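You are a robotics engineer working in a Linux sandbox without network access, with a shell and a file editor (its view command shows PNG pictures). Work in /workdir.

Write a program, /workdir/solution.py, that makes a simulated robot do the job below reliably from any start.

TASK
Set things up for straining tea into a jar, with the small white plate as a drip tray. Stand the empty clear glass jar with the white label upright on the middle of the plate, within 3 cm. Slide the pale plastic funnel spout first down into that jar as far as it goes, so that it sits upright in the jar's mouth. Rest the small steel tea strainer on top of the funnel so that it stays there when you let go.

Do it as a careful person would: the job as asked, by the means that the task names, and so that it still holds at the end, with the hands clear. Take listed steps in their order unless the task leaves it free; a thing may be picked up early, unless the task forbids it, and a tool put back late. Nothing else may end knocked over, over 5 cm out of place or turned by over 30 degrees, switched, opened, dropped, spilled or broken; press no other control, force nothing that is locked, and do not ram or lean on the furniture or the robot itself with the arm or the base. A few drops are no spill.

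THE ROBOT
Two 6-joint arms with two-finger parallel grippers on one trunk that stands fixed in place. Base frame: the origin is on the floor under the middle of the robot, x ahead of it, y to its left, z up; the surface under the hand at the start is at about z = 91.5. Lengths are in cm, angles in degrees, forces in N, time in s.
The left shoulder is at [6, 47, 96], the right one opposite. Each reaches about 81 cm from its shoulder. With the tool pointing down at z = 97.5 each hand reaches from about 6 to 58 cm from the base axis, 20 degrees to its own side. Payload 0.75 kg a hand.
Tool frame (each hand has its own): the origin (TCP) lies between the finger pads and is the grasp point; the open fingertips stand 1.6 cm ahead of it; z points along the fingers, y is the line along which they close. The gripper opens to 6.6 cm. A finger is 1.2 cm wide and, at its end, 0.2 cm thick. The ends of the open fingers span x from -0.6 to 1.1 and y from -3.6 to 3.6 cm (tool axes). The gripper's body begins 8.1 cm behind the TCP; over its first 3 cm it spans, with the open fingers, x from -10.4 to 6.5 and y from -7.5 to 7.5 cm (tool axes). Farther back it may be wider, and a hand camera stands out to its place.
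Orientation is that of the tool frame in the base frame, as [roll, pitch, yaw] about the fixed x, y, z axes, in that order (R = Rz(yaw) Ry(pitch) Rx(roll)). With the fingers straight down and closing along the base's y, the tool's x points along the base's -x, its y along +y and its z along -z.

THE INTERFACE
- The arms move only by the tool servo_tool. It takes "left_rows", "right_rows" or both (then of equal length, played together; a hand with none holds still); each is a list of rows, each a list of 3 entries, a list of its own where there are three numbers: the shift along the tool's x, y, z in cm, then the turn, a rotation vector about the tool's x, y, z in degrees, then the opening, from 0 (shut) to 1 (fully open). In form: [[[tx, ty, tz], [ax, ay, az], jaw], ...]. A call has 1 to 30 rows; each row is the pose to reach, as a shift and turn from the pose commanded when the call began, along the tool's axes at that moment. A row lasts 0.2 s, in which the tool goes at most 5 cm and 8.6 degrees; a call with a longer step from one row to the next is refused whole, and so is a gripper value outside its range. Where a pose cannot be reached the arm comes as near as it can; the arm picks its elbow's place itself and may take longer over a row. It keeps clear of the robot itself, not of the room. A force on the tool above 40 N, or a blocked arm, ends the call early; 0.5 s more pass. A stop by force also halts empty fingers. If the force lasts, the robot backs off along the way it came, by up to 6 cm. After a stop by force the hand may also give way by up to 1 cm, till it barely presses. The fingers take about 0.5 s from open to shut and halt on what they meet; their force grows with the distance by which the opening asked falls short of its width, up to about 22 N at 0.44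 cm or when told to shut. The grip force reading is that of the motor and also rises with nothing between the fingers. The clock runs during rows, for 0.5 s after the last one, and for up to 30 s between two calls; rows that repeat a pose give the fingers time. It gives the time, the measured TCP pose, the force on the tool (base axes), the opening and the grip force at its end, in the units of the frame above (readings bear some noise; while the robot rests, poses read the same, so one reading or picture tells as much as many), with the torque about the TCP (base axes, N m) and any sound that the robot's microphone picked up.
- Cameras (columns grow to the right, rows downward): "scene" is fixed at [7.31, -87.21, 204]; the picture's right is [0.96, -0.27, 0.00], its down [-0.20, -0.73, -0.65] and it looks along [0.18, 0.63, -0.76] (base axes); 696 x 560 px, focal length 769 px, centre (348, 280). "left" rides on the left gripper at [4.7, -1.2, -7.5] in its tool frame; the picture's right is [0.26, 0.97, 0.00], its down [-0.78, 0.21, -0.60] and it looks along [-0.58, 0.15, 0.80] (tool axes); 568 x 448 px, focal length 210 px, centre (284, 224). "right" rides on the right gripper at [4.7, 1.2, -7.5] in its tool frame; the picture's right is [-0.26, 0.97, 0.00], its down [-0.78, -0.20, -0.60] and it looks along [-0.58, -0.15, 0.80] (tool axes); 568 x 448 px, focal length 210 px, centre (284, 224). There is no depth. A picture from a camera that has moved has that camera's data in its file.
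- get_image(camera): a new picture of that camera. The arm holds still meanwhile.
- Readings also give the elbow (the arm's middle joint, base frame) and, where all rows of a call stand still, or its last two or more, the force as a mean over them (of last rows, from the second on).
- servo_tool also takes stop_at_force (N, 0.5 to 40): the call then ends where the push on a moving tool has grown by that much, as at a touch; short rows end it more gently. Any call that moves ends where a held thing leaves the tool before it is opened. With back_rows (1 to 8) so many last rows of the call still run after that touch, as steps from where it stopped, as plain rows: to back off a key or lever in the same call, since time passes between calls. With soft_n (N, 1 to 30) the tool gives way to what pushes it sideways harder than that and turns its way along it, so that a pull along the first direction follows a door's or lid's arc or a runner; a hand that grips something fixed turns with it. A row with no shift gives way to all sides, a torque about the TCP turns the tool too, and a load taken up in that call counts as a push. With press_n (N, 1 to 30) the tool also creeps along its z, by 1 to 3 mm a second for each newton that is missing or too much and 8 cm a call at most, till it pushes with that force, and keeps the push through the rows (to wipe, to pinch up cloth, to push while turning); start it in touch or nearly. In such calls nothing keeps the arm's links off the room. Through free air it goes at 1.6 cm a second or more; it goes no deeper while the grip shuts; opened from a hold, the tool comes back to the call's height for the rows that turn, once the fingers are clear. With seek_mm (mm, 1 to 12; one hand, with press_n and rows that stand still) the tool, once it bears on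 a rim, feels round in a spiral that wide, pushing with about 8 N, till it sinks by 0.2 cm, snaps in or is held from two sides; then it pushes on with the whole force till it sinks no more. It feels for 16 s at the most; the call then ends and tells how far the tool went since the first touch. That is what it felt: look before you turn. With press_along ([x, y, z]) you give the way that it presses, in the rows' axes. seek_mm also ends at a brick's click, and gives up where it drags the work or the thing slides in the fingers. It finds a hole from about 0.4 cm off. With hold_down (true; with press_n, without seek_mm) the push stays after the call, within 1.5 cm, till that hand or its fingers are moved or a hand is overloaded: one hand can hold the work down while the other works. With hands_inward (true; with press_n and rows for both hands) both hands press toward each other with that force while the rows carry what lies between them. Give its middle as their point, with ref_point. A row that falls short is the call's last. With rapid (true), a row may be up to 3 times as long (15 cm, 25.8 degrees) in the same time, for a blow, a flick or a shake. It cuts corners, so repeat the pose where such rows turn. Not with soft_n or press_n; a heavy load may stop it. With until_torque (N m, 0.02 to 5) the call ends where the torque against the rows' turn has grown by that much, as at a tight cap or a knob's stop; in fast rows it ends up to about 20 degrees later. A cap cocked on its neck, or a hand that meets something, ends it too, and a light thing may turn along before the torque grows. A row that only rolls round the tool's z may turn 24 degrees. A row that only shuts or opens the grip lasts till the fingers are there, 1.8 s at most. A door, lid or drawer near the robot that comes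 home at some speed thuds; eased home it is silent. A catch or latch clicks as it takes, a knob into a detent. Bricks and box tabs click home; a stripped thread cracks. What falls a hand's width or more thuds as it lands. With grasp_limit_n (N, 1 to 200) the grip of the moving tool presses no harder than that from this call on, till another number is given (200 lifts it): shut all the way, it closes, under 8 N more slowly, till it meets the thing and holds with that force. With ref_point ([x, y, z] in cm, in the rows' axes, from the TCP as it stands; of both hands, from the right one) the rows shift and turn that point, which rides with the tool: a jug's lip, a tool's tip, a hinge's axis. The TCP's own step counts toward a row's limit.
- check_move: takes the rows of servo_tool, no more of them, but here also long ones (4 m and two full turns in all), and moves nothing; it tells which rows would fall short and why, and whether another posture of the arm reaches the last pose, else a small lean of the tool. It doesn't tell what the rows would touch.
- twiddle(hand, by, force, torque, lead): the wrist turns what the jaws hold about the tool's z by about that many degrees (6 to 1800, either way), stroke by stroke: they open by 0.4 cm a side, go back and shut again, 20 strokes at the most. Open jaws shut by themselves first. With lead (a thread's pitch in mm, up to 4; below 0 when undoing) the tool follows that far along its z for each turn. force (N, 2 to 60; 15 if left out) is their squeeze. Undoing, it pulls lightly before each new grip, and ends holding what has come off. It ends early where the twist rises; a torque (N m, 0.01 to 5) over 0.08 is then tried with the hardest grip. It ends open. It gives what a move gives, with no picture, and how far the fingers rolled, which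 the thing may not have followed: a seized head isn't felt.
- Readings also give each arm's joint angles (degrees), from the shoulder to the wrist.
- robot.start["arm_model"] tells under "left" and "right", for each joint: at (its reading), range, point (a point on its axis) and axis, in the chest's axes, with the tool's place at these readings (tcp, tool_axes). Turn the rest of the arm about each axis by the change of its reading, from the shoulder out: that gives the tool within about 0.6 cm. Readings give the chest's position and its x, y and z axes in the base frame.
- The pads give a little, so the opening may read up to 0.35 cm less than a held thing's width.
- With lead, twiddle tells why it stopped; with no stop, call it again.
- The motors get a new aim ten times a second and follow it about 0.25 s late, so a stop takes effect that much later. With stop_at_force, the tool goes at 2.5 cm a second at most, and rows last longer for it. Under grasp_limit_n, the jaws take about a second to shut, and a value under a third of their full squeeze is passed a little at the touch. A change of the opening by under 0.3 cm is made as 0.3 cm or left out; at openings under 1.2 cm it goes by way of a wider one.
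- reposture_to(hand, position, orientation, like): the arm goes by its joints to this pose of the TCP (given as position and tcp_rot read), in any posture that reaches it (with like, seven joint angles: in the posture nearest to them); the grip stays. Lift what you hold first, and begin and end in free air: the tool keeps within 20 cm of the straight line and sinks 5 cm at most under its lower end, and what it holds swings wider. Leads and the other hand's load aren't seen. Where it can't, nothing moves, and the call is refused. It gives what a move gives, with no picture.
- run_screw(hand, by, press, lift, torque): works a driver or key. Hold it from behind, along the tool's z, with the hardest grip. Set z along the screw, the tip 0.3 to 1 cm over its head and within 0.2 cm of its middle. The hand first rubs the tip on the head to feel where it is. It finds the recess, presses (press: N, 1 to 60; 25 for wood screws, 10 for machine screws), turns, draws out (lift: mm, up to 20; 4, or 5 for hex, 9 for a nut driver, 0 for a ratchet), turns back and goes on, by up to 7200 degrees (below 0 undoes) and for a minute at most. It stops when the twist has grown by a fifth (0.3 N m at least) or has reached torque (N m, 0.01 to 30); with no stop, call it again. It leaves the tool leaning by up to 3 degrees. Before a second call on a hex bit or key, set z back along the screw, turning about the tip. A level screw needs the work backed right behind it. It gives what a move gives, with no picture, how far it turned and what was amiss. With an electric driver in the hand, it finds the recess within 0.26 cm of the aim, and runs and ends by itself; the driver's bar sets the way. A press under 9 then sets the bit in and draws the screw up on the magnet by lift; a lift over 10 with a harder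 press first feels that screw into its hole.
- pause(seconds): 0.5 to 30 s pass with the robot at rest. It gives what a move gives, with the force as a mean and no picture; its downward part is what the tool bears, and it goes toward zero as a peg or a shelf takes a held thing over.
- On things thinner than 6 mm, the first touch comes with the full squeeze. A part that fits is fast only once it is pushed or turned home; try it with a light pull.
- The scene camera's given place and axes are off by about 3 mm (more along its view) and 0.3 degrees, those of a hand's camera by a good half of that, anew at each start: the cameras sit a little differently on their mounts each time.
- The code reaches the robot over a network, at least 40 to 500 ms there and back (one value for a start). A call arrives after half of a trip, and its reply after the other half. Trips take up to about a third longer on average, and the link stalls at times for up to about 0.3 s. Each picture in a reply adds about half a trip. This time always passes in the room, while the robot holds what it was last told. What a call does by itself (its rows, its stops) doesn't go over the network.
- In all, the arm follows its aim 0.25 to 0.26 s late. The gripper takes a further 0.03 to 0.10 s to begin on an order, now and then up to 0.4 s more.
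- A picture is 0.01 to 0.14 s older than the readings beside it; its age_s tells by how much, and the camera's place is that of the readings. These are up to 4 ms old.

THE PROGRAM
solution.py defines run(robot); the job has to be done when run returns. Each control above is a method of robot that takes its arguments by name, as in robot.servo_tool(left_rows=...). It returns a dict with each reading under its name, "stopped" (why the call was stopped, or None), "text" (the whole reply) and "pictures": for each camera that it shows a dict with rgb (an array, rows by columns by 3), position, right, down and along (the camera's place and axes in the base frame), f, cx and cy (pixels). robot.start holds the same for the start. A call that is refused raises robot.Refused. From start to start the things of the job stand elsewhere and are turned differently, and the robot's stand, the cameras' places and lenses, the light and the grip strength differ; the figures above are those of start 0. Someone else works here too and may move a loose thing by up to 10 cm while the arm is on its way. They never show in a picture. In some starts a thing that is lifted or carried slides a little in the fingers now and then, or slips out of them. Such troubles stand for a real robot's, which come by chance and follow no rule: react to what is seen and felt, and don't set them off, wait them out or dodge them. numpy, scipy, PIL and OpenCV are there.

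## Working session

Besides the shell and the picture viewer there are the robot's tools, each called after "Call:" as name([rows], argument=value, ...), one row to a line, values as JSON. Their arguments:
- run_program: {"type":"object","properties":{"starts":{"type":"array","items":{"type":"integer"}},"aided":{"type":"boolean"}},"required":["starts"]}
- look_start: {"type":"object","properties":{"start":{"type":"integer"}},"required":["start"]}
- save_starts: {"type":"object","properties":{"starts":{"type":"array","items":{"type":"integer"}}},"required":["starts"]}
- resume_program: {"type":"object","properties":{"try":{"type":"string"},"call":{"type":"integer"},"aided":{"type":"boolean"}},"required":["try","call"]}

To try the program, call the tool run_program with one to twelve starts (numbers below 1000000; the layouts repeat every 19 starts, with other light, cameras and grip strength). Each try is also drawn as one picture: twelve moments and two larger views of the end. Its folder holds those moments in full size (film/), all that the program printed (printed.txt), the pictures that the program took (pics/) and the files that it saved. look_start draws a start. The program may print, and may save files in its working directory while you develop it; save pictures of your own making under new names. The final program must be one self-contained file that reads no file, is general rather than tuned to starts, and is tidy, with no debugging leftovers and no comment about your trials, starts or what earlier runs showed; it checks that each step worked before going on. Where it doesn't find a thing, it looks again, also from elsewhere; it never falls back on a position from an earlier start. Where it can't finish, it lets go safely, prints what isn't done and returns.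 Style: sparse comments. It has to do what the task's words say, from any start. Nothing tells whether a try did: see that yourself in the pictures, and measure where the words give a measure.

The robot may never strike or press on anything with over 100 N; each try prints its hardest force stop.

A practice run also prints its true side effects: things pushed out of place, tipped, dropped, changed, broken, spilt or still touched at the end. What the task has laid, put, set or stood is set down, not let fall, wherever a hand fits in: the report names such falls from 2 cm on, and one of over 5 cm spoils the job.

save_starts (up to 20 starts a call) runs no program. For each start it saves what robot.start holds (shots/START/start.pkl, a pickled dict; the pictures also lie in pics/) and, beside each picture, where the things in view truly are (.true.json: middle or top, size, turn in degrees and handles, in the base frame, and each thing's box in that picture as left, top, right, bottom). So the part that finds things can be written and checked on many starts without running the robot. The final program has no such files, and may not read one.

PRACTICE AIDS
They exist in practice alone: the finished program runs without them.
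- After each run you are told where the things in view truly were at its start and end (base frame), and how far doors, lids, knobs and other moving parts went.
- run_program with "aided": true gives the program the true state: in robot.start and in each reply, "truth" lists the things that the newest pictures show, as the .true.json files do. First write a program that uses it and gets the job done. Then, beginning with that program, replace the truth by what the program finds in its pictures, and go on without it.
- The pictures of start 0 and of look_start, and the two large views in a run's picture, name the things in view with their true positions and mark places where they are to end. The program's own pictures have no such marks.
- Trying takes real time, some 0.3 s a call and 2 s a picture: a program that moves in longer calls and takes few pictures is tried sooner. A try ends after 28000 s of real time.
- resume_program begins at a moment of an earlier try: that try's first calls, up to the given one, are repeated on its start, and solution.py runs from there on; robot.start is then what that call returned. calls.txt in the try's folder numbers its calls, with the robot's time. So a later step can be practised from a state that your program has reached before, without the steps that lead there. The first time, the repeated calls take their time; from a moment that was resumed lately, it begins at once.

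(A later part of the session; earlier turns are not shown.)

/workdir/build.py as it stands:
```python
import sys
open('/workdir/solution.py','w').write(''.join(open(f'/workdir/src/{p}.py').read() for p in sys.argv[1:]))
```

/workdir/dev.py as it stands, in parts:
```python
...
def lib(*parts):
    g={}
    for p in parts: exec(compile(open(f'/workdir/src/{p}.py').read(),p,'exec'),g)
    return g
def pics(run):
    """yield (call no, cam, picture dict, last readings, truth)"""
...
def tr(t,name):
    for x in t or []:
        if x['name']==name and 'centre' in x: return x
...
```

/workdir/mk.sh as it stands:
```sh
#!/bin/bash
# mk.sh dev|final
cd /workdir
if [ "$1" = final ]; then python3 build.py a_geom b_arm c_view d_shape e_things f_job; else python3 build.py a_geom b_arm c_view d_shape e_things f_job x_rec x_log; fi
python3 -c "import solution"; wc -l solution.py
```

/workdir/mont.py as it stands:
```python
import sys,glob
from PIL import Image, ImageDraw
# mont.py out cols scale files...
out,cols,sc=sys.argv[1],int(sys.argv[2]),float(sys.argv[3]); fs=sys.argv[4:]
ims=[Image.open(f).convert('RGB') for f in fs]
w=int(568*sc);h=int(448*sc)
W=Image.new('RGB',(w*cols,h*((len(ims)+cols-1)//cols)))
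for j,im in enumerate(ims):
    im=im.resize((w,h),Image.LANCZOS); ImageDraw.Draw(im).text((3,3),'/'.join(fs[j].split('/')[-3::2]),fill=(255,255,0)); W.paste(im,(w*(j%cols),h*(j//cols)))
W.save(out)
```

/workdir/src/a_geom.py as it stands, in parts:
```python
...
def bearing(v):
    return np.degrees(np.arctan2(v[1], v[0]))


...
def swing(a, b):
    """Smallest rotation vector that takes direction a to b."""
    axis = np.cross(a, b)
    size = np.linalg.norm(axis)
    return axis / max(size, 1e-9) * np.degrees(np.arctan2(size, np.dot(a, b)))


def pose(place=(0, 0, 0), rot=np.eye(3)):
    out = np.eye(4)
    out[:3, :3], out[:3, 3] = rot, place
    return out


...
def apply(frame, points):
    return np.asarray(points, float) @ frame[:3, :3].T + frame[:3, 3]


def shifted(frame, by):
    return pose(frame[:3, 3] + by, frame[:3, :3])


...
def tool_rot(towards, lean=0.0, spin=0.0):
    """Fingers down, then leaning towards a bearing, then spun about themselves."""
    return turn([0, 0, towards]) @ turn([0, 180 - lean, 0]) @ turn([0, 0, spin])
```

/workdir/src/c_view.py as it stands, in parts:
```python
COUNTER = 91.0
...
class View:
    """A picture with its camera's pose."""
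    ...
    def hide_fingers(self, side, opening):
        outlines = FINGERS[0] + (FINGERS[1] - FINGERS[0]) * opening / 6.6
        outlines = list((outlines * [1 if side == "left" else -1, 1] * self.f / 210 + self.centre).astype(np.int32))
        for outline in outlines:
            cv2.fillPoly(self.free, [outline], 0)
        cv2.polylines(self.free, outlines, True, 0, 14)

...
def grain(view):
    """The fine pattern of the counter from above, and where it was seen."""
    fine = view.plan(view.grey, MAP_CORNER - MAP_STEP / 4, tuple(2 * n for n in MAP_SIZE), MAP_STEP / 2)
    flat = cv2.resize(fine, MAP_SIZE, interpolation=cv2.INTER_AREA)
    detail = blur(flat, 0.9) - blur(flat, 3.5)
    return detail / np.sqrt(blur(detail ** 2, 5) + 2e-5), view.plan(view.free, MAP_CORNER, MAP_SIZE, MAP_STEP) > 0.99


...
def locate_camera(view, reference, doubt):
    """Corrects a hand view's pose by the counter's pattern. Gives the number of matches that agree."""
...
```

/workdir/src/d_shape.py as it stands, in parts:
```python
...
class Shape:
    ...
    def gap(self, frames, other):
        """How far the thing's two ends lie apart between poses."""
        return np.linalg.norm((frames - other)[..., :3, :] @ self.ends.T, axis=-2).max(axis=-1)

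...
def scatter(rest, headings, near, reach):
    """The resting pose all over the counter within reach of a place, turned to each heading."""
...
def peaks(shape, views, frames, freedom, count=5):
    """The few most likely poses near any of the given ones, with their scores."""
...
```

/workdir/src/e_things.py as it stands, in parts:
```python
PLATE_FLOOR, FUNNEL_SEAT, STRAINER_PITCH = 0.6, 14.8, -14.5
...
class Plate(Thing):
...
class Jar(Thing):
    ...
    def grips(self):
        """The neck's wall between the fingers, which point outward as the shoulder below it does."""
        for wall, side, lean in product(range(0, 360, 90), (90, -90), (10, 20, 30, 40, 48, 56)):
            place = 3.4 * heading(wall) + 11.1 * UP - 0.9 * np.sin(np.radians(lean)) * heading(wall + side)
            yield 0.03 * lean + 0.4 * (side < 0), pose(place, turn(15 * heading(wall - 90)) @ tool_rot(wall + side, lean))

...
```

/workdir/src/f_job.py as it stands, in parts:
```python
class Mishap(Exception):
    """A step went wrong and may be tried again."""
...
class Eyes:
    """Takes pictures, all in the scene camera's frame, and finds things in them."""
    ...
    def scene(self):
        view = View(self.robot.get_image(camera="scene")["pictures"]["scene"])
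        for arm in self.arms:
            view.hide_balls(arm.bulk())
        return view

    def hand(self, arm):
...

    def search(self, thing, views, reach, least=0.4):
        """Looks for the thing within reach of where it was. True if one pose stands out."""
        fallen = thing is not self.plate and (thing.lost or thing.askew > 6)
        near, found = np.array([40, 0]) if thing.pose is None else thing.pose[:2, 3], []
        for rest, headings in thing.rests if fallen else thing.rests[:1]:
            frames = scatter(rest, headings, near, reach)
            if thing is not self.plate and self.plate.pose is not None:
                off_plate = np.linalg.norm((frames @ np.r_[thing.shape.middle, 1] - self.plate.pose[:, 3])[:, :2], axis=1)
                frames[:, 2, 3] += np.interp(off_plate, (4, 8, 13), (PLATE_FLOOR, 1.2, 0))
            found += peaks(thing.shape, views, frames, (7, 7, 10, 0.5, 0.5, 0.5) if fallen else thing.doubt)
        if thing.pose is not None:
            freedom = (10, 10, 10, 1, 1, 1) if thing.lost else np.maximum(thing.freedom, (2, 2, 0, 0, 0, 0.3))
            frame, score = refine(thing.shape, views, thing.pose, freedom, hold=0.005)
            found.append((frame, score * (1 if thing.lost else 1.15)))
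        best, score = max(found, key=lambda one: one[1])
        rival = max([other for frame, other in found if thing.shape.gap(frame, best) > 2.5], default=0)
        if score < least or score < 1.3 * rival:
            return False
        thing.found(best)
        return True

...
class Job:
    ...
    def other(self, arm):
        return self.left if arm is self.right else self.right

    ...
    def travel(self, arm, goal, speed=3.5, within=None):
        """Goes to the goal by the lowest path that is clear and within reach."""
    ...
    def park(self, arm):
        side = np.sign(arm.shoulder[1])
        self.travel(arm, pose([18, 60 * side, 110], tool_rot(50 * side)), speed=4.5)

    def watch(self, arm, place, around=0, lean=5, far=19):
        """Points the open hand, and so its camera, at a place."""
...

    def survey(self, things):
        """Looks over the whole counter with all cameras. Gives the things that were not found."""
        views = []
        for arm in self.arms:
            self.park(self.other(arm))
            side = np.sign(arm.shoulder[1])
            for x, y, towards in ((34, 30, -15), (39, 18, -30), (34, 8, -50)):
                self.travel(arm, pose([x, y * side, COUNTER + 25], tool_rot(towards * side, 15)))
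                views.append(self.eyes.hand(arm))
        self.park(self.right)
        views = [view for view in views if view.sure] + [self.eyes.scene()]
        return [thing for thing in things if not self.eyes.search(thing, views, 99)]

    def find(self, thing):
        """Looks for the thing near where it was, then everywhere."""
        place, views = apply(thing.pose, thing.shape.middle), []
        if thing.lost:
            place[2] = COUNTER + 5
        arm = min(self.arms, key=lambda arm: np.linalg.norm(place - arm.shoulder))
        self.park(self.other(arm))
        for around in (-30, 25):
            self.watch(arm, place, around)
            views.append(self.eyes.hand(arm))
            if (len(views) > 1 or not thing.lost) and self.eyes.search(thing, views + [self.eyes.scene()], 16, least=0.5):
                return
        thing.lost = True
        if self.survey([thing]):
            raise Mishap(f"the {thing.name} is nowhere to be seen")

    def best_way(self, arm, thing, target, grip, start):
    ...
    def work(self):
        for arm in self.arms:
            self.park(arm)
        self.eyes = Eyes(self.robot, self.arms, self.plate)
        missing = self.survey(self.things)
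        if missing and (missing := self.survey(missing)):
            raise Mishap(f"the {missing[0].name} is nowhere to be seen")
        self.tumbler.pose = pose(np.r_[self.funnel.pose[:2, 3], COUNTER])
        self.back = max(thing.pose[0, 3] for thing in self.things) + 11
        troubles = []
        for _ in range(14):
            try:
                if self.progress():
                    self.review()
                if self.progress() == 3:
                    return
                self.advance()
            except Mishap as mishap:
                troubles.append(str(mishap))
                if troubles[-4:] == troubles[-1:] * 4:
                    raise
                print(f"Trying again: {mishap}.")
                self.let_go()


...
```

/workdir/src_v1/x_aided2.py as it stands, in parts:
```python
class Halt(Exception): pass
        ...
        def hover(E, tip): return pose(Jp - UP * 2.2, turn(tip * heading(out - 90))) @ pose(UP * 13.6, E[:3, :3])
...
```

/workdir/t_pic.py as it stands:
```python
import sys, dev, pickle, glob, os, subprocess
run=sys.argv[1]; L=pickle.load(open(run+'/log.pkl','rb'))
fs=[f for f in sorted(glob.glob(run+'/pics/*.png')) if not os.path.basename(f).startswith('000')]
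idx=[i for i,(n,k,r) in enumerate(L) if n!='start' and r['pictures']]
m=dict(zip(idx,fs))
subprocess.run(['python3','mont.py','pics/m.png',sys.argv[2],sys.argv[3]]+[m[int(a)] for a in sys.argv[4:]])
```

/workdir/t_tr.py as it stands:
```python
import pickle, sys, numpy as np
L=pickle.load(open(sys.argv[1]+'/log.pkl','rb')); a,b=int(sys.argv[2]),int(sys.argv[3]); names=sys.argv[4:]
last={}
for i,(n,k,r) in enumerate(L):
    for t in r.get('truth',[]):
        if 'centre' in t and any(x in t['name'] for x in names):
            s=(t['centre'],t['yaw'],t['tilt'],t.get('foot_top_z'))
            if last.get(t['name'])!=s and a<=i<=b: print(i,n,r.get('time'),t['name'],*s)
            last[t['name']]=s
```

View /workdir/pics/m16.png

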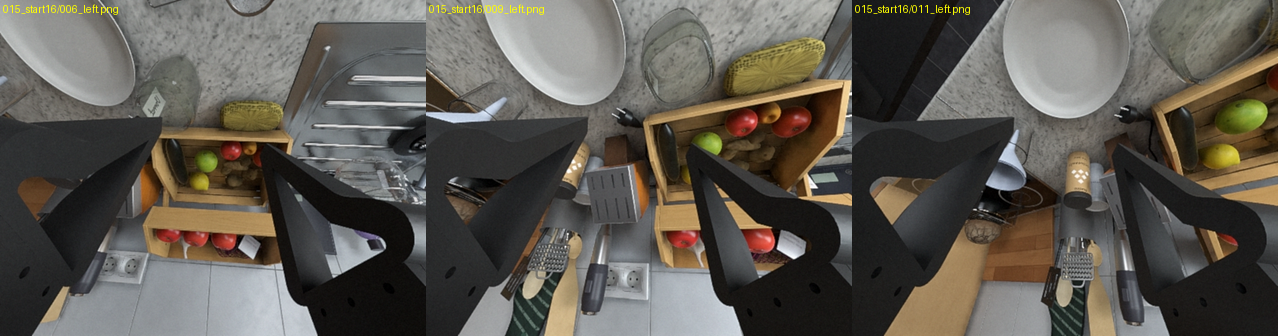

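```bash
cd /workdir && sed -n 140,176p runs/015_start17/log.txt | cut -c1-170; sed -n 44,56p runs/015_start17/log.txt | cut -c1-170; python3 t_tr.py runs/015_start17 100 200 strainer;  python3 t_tr.py runs/015_start17 30 70 jar
```

```text
  follow True 0.33 [0.33] strainer [40.17 23.99 94.32] yaw -99 up [ 2. 12.] ask 2 | d [ 0.59  1.28 -0.22] yaw -99.0 tilt 0
go 119 left t282.3 n2 [41.33 30.86 93.25] err [ 0.1   0.01 -0.04] slack 8.7 F [3. 1. 7.] o 4.61  
go 120 left t283.6 n1 [41.24 30.83 93.21] err [ 0.01 -0.02 -0.08] slack 8.7 F [ 4. -1.  3.] o 4.61  
GRIP 121 left 0 1.68 20.1
go 122 left t287.9 n1 [41.16 30.81 96.88] err [ 0.01  0.03 -0.36] slack 9.5 F [-4. -1. -2.] o 0.0 stopped in row 5 (left hand): the held thing left the tool; the commande
!! MISHAP in move the strainer slipped
GRIP 123 left 0.7 4.57 0.0
go 124 left t291.9 n1 [ 41.89  34.95 100.08] err [ 0.    0.08 -0.44] slack 9.6 F [-1. -1. -9.] o 4.57  
go 125 left t295.2 n1 [ 36.96  10.56 114.38] err [-0.19 -0.48 -0.48] slack 10.5 F [-10.  14. -10.] o 6.56  
go 126 right t301.4 n1 [ 37.34 -10.64 114.28] err [ 0.1  -0.24 -0.58] slack 10.0 F [-11. -11.  -9.] o 6.6  
  pic 127 left 112 [-3.82  3.33  1.43  0.06  0.75  0.6 ]
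  pic 128 right 140 [-0.56 -0.68 -1.42  0.58  0.3  -0.13]
  follow True 1.79 [0.73 0.51 0.55] plate [46.42  0.36 90.96] yaw 0 up [-1.  0.] ask 1 | d [ 0.4   0.37 -0.04] yaw -90.0 tilt 0
  follow True 0.66 [0.38 0.23 0.05] jar [46.39  0.3  91.74] yaw -29 up [-0.  0.] ask 0 | d [0.56 0.42 0.14] yaw -126.0 tilt 0
  follow True 1.75 [0.67 0.89 0.18] funnel [ 46.41   0.1  106.48] yaw 0 up [ 0. -2.] ask 2 | d [0.56 0.39 0.08] yaw -91.0 tilt 1
go 130 right t312.2 n1 [ 17.99 -59.57 109.4 ] err [-0.01  0.43 -0.6 ] slack 5.5 F [ -4.   8. -10.] o 6.6  
go 131 left t314.9 n1 [ 39.31  25.42 114.96] err [-0.1   0.06  0.03] slack 5.2 F [-14.   9. -13.] o 6.56  
  pic 132 left 124 [-4.22  1.82  0.81  0.27  0.65  0.5 ]
go 133 left t319.2 n1 [ 38.52  24.12 114.93] err [ 0.03 -0.01  0.  ] slack 4.7 F [-14.  13. -15.] o 6.56  
  pic 134 left 187 [-4.04  2.06  0.75  0.28  0.58  0.3 ]
  search False [1.13, 1.12, 1.11, 1.11, 1.09, 0.91] [0.47 0.47 0.19] strainer [40.16 24.03 98.01] yaw -99 up [ 3. 13.] ask 2 | d [ 0.49 -0.29  3.44] yaw -99.0 tilt 3 3s
go 136 left t326.0 n1 [ 33.97  29.82 115.72] err [-0.03 -0.18 -0.28] slack 7.8 F [ 11. -11.  12.] o 6.56  
  pic 137 left 189 [-4.27  2.02  0.77  0.1   0.54  0.31]
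go 138 left t329.0 n1 [ 38.7   18.13 115.95] err [-0.3   0.13 -0.05] slack 4.2 F [-14.  15. -16.] o 6.56  
  pic 139 left 191 [-3.8   2.37  0.61  0.15  0.53  0.35]
go 140 left t332.0 n1 [ 34.09   7.95 116.11] err [ 0.09 -0.05  0.11] slack 1.1 F [-14.  22. -19.] o 6.56  
  pic 141 left 115 [-3.17  3.01  0.24  0.04  0.57  0.51]
go 142 left t338.1 n1 [ 17.88  59.83 109.5 ] err [-0.12 -0.17 -0.5 ] slack 6.7 F [-6. -8. -9.] o 6.56  
go 143 right t342.1 n1 [ 34.01 -29.93 115.86] err [ 0.01  0.07 -0.14] slack 7.7 F [ -9.  -7. -10.] o 6.6  
  pic 144 right 200 [-1.55 -1.2  -2.34  0.42  0.06  0.02]
go 145 right t345.1 n1 [ 39.1  -18.   115.82] err [ 0.1   0.   -0.18] slack 4.8 F [-14. -13. -14.] o 6.6  
  pic 146 right 195 [-0.67 -1.35 -2.23  0.56 -0.04 -0.34]
go 147 right t348.0 n1 [ 33.92  -8.03 116.21] err [-0.08 -0.03  0.21] slack 1.5 F [-13. -20. -19.] o 6.6  
  pic 148 right 166 [-0.98 -1.14 -2.75  0.57  0.43  0.07]
go 149 right t354.0 n1 [ 18.25 -59.79 109.97] err [ 0.25  0.21 -0.03] slack 5.5 F [-4.  7. -7.] o 6.6  
  search False [1.81, 1.66, 1.26, 1.26, 1.25, 1.2] [0.48 0.27 0.43 0.   0.   0.53 0.1 ] strainer [40.16 24.03 98.01] yaw -99 up [ 3. 13.] ask 2 | d [ 0.49 -0.29  3.44] ya
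!! MISHAP in find the strainer is nowhere to be seen
  follow True 0.26 [0.26] jar [47.48 16.84 91.29] yaw -10 up [ 1. -0.] ask 1 | d [0.49 0.6  0.29] yaw -96.0 tilt 0
go 39 left t98.4 n2 [ 46.39  13.43 103.04] err [-0.16 -0.07  0.66] slack 5.4 F [ 3. -1.  8.] o 2.81  
go 40 left t99.7 n1 [ 46.57  13.57 102.54] err [0.02 0.07 0.16] slack 5.4 F [-0. -0.  7.] o 2.79  
GRIP 41 left 0 0.53 20.0
go 43 left t105.0 n1 [ 46.81  13.54 106.32] err [ 0.19 -0.09  0.72] slack 6.7 F [ 3. -4.  3.] o 0.0 stopped in row 3 (left hand): the held thing left the tool; the comman
!! MISHAP in move the jar slipped
GRIP 44 left 0.42 2.81 0.1
go 45 left t108.9 n1 [ 46.47  14.87 110.8 ] err [ 0.07 -0.09 -0.61] slack 8.6 F [ -1.  -0. -10.] o 2.81  
go 46 left t113.1 n1 [ 45.98  21.38 115.05] err [0.11 0.21 0.7 ] slack 2.1 F [-20.  13. -18.] o 6.6  
  pic 47 left 106 [-4.47  2.03  0.46  0.57  0.84  0.59]
go 48 left t117.2 n1 [ 42.87  17.59 114.28] err [-0.18 -0.02 -0.07] slack 2.8 F [-16.  18. -16.] o 6.6  
  pic 49 left 138 [-3.95  2.44  0.47  0.34  0.67  0.17]
  search True [1.15, 1.14, 1.12, 1.12, 1.11, 1.11] [0.47 0.39 0.28] jar [47.79 14.79 91.3 ] yaw -2 up [-1. -1.] ask 1 | d [0.58 0.7  0.3 ] yaw -96.0 tilt 0 3s
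121 servo_tool 285.3 tea strainer [40.2, 27.4, 93.4] -99.0 1 [91.0, 95.8]
122 servo_tool 287.9 tea strainer [40.4, 29.0, 93.4] -99.0 3 [90.8, 95.9]
196 servo_tool 492.8 tea strainer [40.3, 29.0, 93.4] -99.0 0 [91.0, 95.8]
197 servo_tool 494.7 tea strainer [40.2, 28.9, 97.3] -99.0 0 [94.9, 99.7]
199 servo_tool 502.5 tea strainer [40.3, 28.9, 97.6] -99.0 1 [95.2, 100.0]
200 servo_tool 509.5 tea strainer [43.1, 4.7, 110.6] -74.0 9 [106.8, 114.4]
41 servo_tool 101.4 glass jar [47.1, 16.1, 96.7] -95.0 0 [91.0, 102.4]
42 servo_tool 103.1 glass jar [46.8, 15.6, 98.4] -95.0 4 [92.3, 104.4]
43 servo_tool 105.0 glass jar [47.1, 14.0, 96.7] -96.0 0 [91.0, 102.4]
59 servo_tool 140.0 glass jar [46.9, 14.0, 96.8] -96.0 2 [91.0, 102.6]
60 servo_tool 141.3 glass jar [46.3, 14.1, 97.1] -96.0 7 [90.9, 103.3]
61 servo_tool 142.9 glass jar [46.1, 14.0, 97.2] -93.0 9 [90.8, 103.6]
62 servo_tool 144.7 glass jar [46.0, 14.2, 98.9] -94.0 9 [92.4, 105.5]
63 servo_tool 146.2 glass jar [46.3, 13.9, 100.6] -94.0 10 [94.0, 107.1]
64 get_image None glass jar [46.3, 13.9, 100.6] -94.0 10 [94.1, 107.2]
65 servo_tool 153.9 glass jar [46.4, 13.9, 101.1] -94.0 10 [94.5, 107.6]
66 servo_tool 157.3 glass jar [45.9, -0.2, 101.7] -127.0 1 [95.9, 107.5]
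67 servo_tool 158.8 glass jar [46.1, -0.3, 100.4] -127.0 1 [94.7, 106.2]
68 get_image None glass jar [46.1, -0.3, 100.4] -127.0 1 [94.6, 106.2]
69 get_image None glass jar [46.1, -0.3, 100.3] -127.0 1 [94.6, 106.1]
70 get_image None glass jar [46.1, -0.3, 100.3] -127.0 1 [94.5, 106.1]
```

```bash
cd /workdir && cat > t_search.py <<'EOF'
import sys
from dev import *
g=lib('a_geom','b_arm','c_view','d_shape','e_things','f_job'); globals().update(g)
def load(run,calls):
    L=pickle.load(open(run+'/log.pkl','rb')); idx=[i for i,(n,k,r) in enumerate(L) if n!='start' and r['pictures']]
    P=[p for p in pics(run) if p[0]!='000']; m=dict(zip(idx,P))
    ref=grain(View(P[0][2]))[0]; out=[]
    for c in calls:
        n,cam,p,l,t=m[c]
        v=View(p,None if cam=='scene' else np.array(l[cam+'_position']))
        if cam!='scene':
            v.hide_fingers(cam,l[cam+'_opening']); v.agree=locate_camera(v,ref,np.array([3,3,3,.6,.6,.6]))
        v.truth=t; out.append(v)
    return out
if __name__=='__main__':
    run,name,x,y=sys.argv[1:5]; V=load(run,map(int,sys.argv[5:]))
    th={'jar':Jar,'funnel':Funnel,'strainer':Strainer}[name]()
    for k,(rest,headings) in enumerate(th.rests):
        for f,s in peaks(th.shape,V,scatter(rest,headings,np.array([float(x),float(y)]),16),(7,7,10,.5,.5,.5)):
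            print(k,f[:3,3],f[:3,2],round(bearing(f[:3,0])),'low %.1f'%(apply(f,th.shape.rings[:,:3])[:,2].min()-91),'%.2f'%s)
EOF
python3 t_search.py runs/015_start17 strainer 40 24 132 134 135; echo; python3 t_search.py runs/015_start17 strainer 40 24 137 139 141 144 146 148 150;  sed -n 57,72p runs/015_start17/log.txt | cut -c1-170
```

```text
0 [40.21 25.14 94.75] [0.09 0.2  0.98] -98 low -0.0 1.10
0 [40.19 25.18 94.76] [0.07 0.21 0.98] -98 low -0.0 1.11
0 [40.17 25.12 94.8 ] [0.07 0.2  0.98] -98 low 0.0 1.12
0 [40.26 25.23 94.74] [0.08 0.21 0.97] -98 low -0.1 1.08
0 [40.18 25.16 94.73] [0.07 0.2  0.98] -98 low -0.1 1.11
1 [40.06 25.06 94.96] [-0.03 -0.21 -0.98] -99 low 1.1 0.96
1 [40.11 25.12 94.91] [ 0.01 -0.23 -0.97] -99 low 0.8 0.96
1 [40.34 25.01 93.55] [ 0.27 -0.16 -0.95] -98 low 0.7 0.74
1 [40.04 25.18 95.06] [ 0.04 -0.21 -0.98] -99 low 1.3 0.86
1 [38.19 10.26 92.04] [ 0.41  0.03 -0.91] 71 low -1.5 0.02

0 [40.21 25.27 94.64] [0.08 0.21 0.98] -98 low -0.2 1.25
0 [40.2  25.24 94.66] [0.07 0.21 0.98] -98 low -0.1 1.25
0 [40.2  25.24 94.65] [0.08 0.21 0.98] -99 low -0.1 1.25
0 [40.19 25.23 94.69] [0.06 0.21 0.98] -98 low -0.1 1.26
0 [58.91 28.23 92.61] [-0.28 -0.23  0.93] 114 low -2.2 0.77
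1 [40.69 24.91 92.93] [ 0.22 -0.12 -0.97] -96 low 0.5 0.64
1 [40.59 24.96 93.05] [ 0.29 -0.14 -0.95] -97 low 0.5 0.62
1 [40.53 25.01 93.43] [ 0.31 -0.18 -0.94] -98 low 0.4 0.62
1 [40.34 25.06 93.51] [ 0.24  0.2  -0.95] 135 low 1.5 0.13
1 [37.96 36.29 91.31] [ 0.03  0.46 -0.89] -63 low -1.6 -0.07
PLAN jar left [-0.58 -3.4  11.1 ] z [ 0.65 -0.21 -0.73] 0s
go 51 left t125.0 n1 [ 43.67  13.14 109.06] err [ 0.09 -0.11 -0.81] slack 9.3 F [ 12. -16.   6.] o 6.6  
  pic 52 left 94 [-4.13  3.19  1.61  0.17  1.02 -0.08]
  search True [0.43, 0.43, 0.12, -0.04, -0.05, -0.12] [0.29 0.13] jar [47.74 14.77 91.07] yaw -11 up [-1. -1.] ask 1 | d [0.58 0.64 0.07] yaw -96.0 tilt 0 2s
  follow True 0.31 [0.31] jar [47.78 14.78 91.05] yaw -11 up [-1. -1.] ask 1 | d [0.62 0.64 0.04] yaw -96.0 tilt 0
go 55 left t132.4 n1 [ 46.69  12.18 106.29] err [ 0.08 -0.09  0.15] slack 6.8 F [ 1. -4.  8.] o 2.81  
  pic 56 left 76 [-4.4   2.88  2.01  0.31  1.13  0.16]
  search True [0.36, 0.35, 0.32, 0.01, -0.04, -0.06] [0.18 0.18] jar [47.73 14.96 91.28] yaw -7 up [-1. -2.] ask 2 | d [0.5  0.75 0.28] yaw -96.0 tilt 0 2s
  follow True 0.18 [0.18] jar [47.71 14.94 91.28] yaw -8 up [-1. -2.] ask 2 | d [0.48 0.73 0.28] yaw -96.0 tilt 0
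go 58 left t138.7 n2 [ 46.8   11.51 102.67] err [0.36 0.26 0.45] slack 6.0 F [ 2. -2.  9.] o 2.79  
go 60 left t141.3 n1 [ 46.15  11.16 102.04] err [-0.29 -0.09 -0.18] slack 6.0 F [ 4. -3. 13.] o 2.77  
GRIP 61 left 0 0.44 19.8
go 63 left t146.2 n1 [ 45.95  10.82 105.11] err [ 0.11 -0.06 -0.05] slack 7.2 F [  1.  -1. -12.] o 0.41  
  pic 64 left 50 [-4.23  3.29  2.11  0.3   1.1   0.1 ]
  in_hand True 0.29 [0.29] 0.26 jar [47.82 14.84 94.83] yaw 2 up [-9. -3.] ask 10 | d [ 0.62  0.64 -0.15] yaw -94.0 tilt 10
go 65 right t153.9 n1 [ 37.04 -10.75 114.11] err [-0.13 -0.47 -0.74] slack 9.9 F [-10. -10.  -7.] o 6.6  
```

```bash
cd /workdir && sed -i 's/float(y)\]),16)/float(y)]),float(os.environ.get("REACH",16)))/' t_search.py && REACH=99 python3 t_search.py runs/015_start17 strainer 40 24 137 139 141 144 146 148 150; python3 t_pic.py runs/015_start17 3 0.75 137 139 141 144 146 148
```

```text
0 [57.67 27.54 94.18] [-0.32 -0.14  0.94] 107 low -0.7 0.65
0 [58.9  28.24 92.74] [-0.33 -0.25  0.91] 114 low -2.1 0.77
0 [60.42 28.71 95.89] [ 0.7  -0.12  0.71] 113 low -2.0 1.22
0 [40.21 25.25 94.65] [0.07 0.21 0.98] -98 low -0.1 1.25
0 [57.79 27.82 94.02] [-0.24 -0.08  0.97] 105 low -0.8 0.59
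1 [60.68 34.67 93.66] [-0.57 -0.24 -0.79] 89 low 0.6 0.74
1 [ 38.29 -29.46  91.26] [ 0.   -0.16 -0.99] -170 low -0.3 0.25
1 [ 52.99 -42.78  90.93] [ 0.06  0.06 -1.  ] 42 low -1.2 0.37
1 [ 53.   -42.77  90.95] [ 0.06  0.07 -1.  ] 43 low -1.2 0.37
1 [59.89 35.49 92.89] [ 0.13 -0.05 -0.99] 111 low 1.4 0.33
```

View /workdir/pics/m.png

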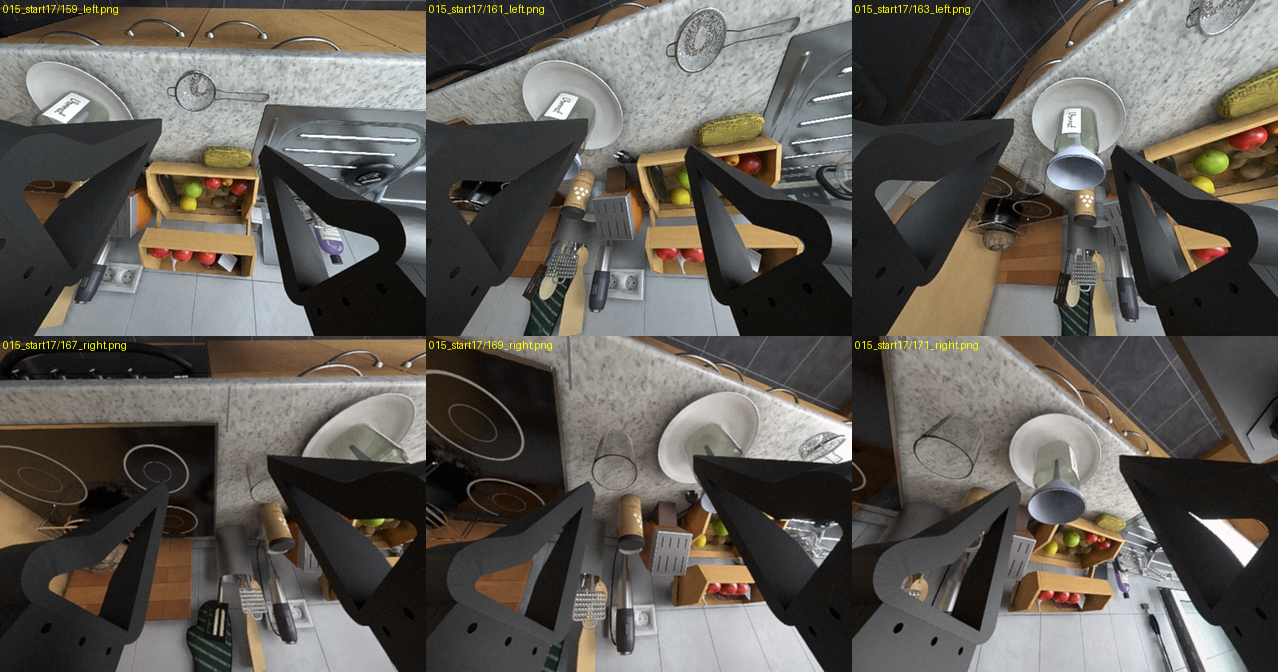

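```bash
cd /workdir && python3 - <<'EOF'
def sub(f,a,b):
    s=open(f).read(); assert s.count(a)==1,(f,a,s.count(a)); open(f,'w').write(s.replace(a,b))
sub('src/e_things.py','- 0.9 * np.sin(np.radians(lean))','- 0.3 * np.sin(np.radians(lean))')
sub('src/f_job.py','''    def search(self, thing, views, reach, least=0.4):
        """Looks for the thing within reach of where it was. True if one pose stands out."""
        fallen = thing is not self.plate and (thing.lost or thing.askew > 6)
        near, found = np.array([40, 0]) if thing.pose is None else thing.pose[:2, 3], []
        for rest, headings in thing.rests if fallen else thing.rests[:1]:
            frames = scatter(rest, headings, near, reach)
            if thing is not self.plate and self.plate.pose is not None:
                off_plate = np.linalg.norm((frames @ np.r_[thing.shape.middle, 1] - self.plate.pose[:, 3])[:, :2], axis=1)
                frames[:, 2, 3] += np.interp(off_plate, (4, 8, 13), (PLATE_FLOOR, 1.2, 0))
            found += peaks(thing.shape, views, frames, (7, 7, 10, 0.5, 0.5, 0.5) if fallen else thing.doubt)
''','''    def hover(self, thing, frames, rest):
        """How far the thing would float over the counter or the plate, for each pose."""
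        marks = np.c_[thing.shape.rings[::3, :3], np.ones(len(thing.shape.rings[::3]))].T
        x, y, z = np.moveaxis(frames[:, :3] @ marks, 1, 0)
        if thing is not self.plate and self.plate.pose is not None:
            z = z - np.interp(np.hypot(x - self.plate.pose[0, 3], y - self.plate.pose[1, 3]), (6, 10, 10.1), (PLATE_FLOOR, 2, 0))
        return z.min(axis=1) - (rest[2] @ marks).min()

    def search(self, thing, views, reach, least=0.4):
        """Looks for the thing within reach of where it was. True if one place stands out."""
        fallen = thing is not self.plate and (thing.lost or thing.askew > 6)
        near, found = np.array([40, 0]) if thing.pose is None else thing.pose[:2, 3], []
        for rest, headings in thing.rests if fallen else thing.rests[:1]:
            frames = scatter(rest, headings, near, reach)
            frames[:, 2, 3] -= np.concatenate([self.hover(thing, part, rest) for part in np.array_split(frames, 40)])
            for frame, score in peaks(thing.shape, views, frames, (7, 7, 10, 0.5, 0.5, 0.5) if fallen else thing.doubt):
                oddness = [abs(self.hover(thing, frame[None], rest)[0]) / 0.6, np.linalg.norm(swing(frame[2, :3], rest[2, :3])) / 18]
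                found.append((frame, score / (1 + (np.maximum(oddness, 1) ** 2 - 1).sum() / 3)))
''')
sub('src/f_job.py','''        rival = max([other for frame, other in found if thing.shape.gap(frame, best) > 2.5], default=0)
''','''        middle = np.r_[thing.shape.middle, 1]
        rival = max([other for frame, other in found if np.linalg.norm((frame - best) @ middle) > 5], default=0)
''')
sub('src/f_job.py','''    def survey(self, things):
        """Looks over the whole counter with all cameras. Gives the things that were not found."""
        views = []
        for arm in self.arms:
            self.park(self.other(arm))
            side = np.sign(arm.shoulder[1])
            for x, y, towards in ((34, 30, -15), (39, 18, -30), (34, 8, -50)):
                self.travel(arm, pose([x, y * side, COUNTER + 25], tool_rot(towards * side, 15)))
                views.append(self.eyes.hand(arm))
        self.park(self.right)
        views = [view for view in views if view.sure] + [self.eyes.scene()]
        return [thing for thing in things if not self.eyes.search(thing, views, 99)]
''','''    def survey(self, things):
        """Looks over the whole counter with all cameras, and again from elsewhere for what is missing."""
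        for around, far in ((15, 19), (-20, 26)):
            views, middle = [], np.array([36, 0, COUNTER + 6]) if self.plate.pose is None else apply(self.plate.pose, [0, 0, 6])
            for arm in self.arms:
                self.park(self.other(arm))
                side = np.sign(arm.shoulder[1])
                for x, y in ((-7, 29), (-2, 18), (-5, 6)):
                    self.watch(arm, middle + [x, y * side, 0], around * side, 10, far)
                    views.append(self.eyes.hand(arm))
            self.park(self.right)
            views = [view for view in views if view.sure] + [self.eyes.scene()]
            things = [thing for thing in things if not self.eyes.search(thing, views, 99)]
            if not things:
                return
        raise Mishap(f"the {things[0].name} is nowhere to be seen")
''')
sub('src/f_job.py','''        thing.lost = True
        if self.survey([thing]):
            raise Mishap(f"the {thing.name} is nowhere to be seen")
''','''        thing.lost = True
        self.survey([thing])
''')
sub('src/f_job.py','''        missing = self.survey(self.things)
        if missing and (missing := self.survey(missing)):
            raise Mishap(f"the {missing[0].name} is nowhere to be seen")
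''','''        self.eyes.search(self.plate, [self.eyes.scene()], 99, least=0.25)
        self.survey(self.things)
''')
EOF
cat > t_search2.py <<'EOF'
from t_search import *
run,name=sys.argv[1:3]; px,py,x,y,lost=map(float,sys.argv[3:8]); V=load(run,map(int,sys.argv[8:]))
import time
e=Eyes.__new__(Eyes); e.plate=Plate(); e.plate.pose=pose([px,py,91])
th={'jar':Jar,'funnel':Funnel,'strainer':Strainer}[name](); th.pose=shifted(th.rests[0][0],[x,y,3]); th.lost=bool(lost)
for reach in (16,99):
    t=time.time(); th.lost=bool(lost); print(e.search(th,V,reach),th.pose[:3,3],th.pose[:3,2],time.time()-t)
EOF
python3 t_search2.py runs/015_start17 strainer 46.4 .4 40 24 1 137 139 141 144 146 148 150;  python3 t_search2.py runs/015_start17 strainer 46.4 .4 40 24 1 132 134 135
cat > t_plate.py <<'EOF'
from dev import *
g=lib('a_geom','b_arm','c_view','d_shape','e_things','f_job'); globals().update(g)
for run in sorted(glob.glob('runs/01[2-5]_*')):
    if not os.path.exists(run+'/log.pkl'): continue
    L=pickle.load(open(run+'/log.pkl','rb'))
    p=[r for n,k,r in L[1:] if 'scene' in r['pictures']][0]; pic=dict(p['pictures']['scene']); pic['rgb']=np.array(Image.open(sorted(glob.glob(run+'/pics/*scene.png'))[1]).convert('RGB'))
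    e=Eyes.__new__(Eyes); e.plate=Plate(); ok=e.search(e.plate,[View(pic)],99,.25)
    print(run,ok,ok and e.plate.pose[:2,3]-tr(p['truth'],'side plate')['centre'][:2],end='; ')
EOF
python3 t_plate.py
```

```text
True [40.19 25.23 94.69] [0.06 0.21 0.98] 6.088930606842041
True [40.24 25.28 94.63] [0.06 0.21 0.98] 6.699651479721069
True [40.17 25.12 94.8 ] [0.07 0.2  0.98] 2.3923327922821045
True [40.13 25.07 94.84] [0.07 0.2  0.98] 3.0883731842041016
runs/012_start0 True [-0.14  0.25]; runs/012_start10 True [0.63 0.17]; runs/012_start11 True [-0.1  -0.06]; runs/012_start2 True [ 0.5  -0.61]; runs/013_start13 True [-0.49  0.15]; runs/013_start14 True [0.52 0.61]; runs/013_start3 True [-0.2   0.31]; runs/013_start5 True [0.19 0.61]; runs/013_start6 True [-0.11  0.01]; runs/013_start8 True [-0.15 -0.41]; runs/013_start9 True [0.05 0.41]; runs/014_start10 True [0.62 0.16]; runs/014_start12 True [0.01 0.04]; runs/014_start15 False False; runs/014_start3 True [-0.2   0.31]; runs/014_start4 True [ 0.08 -0.24]; runs/014_start7 True [0.01 0.18]; runs/015_start16 True [-0.54  0.32]; runs/015_start17 True [0.27 0.06]; runs/015_start18 True [-0.34 -0.16]; runs/015_start20 True [-0.03 -0.48]; runs/015_start21 True [-0.49 -0.64]; runs/015_start29 True [-0.56  0.14]; 
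```

```bash
cd /workdir && ./mk.sh dev && cat > t_sum.py <<'EOF'
import sys,glob,re
for run in sorted(glob.glob('runs/'+sys.argv[1]+'_*')):
    try: T=open(run+'/log.txt').read().split('\n')
    except: print(run,'no log'); continue
    jt=[int(m.group(1)) for l in T if (m:=re.search(r'jar \[.*tilt (\d+)',l)) and ('follow' in l or 'search' in l)]
    print(run, 'maxjar',max(jt,default=0), [l[13:60] for l in T if 'MISHAP' in l], 'F',sum('search False' in l or 'follow False' in l or 'in_hand False' in l for l in T), 'grips',[l.split()[4] for l in T if l.startswith('GRIP') and l.split()[3]=='0'])
EOF
```

```text
1173 solution.py
```

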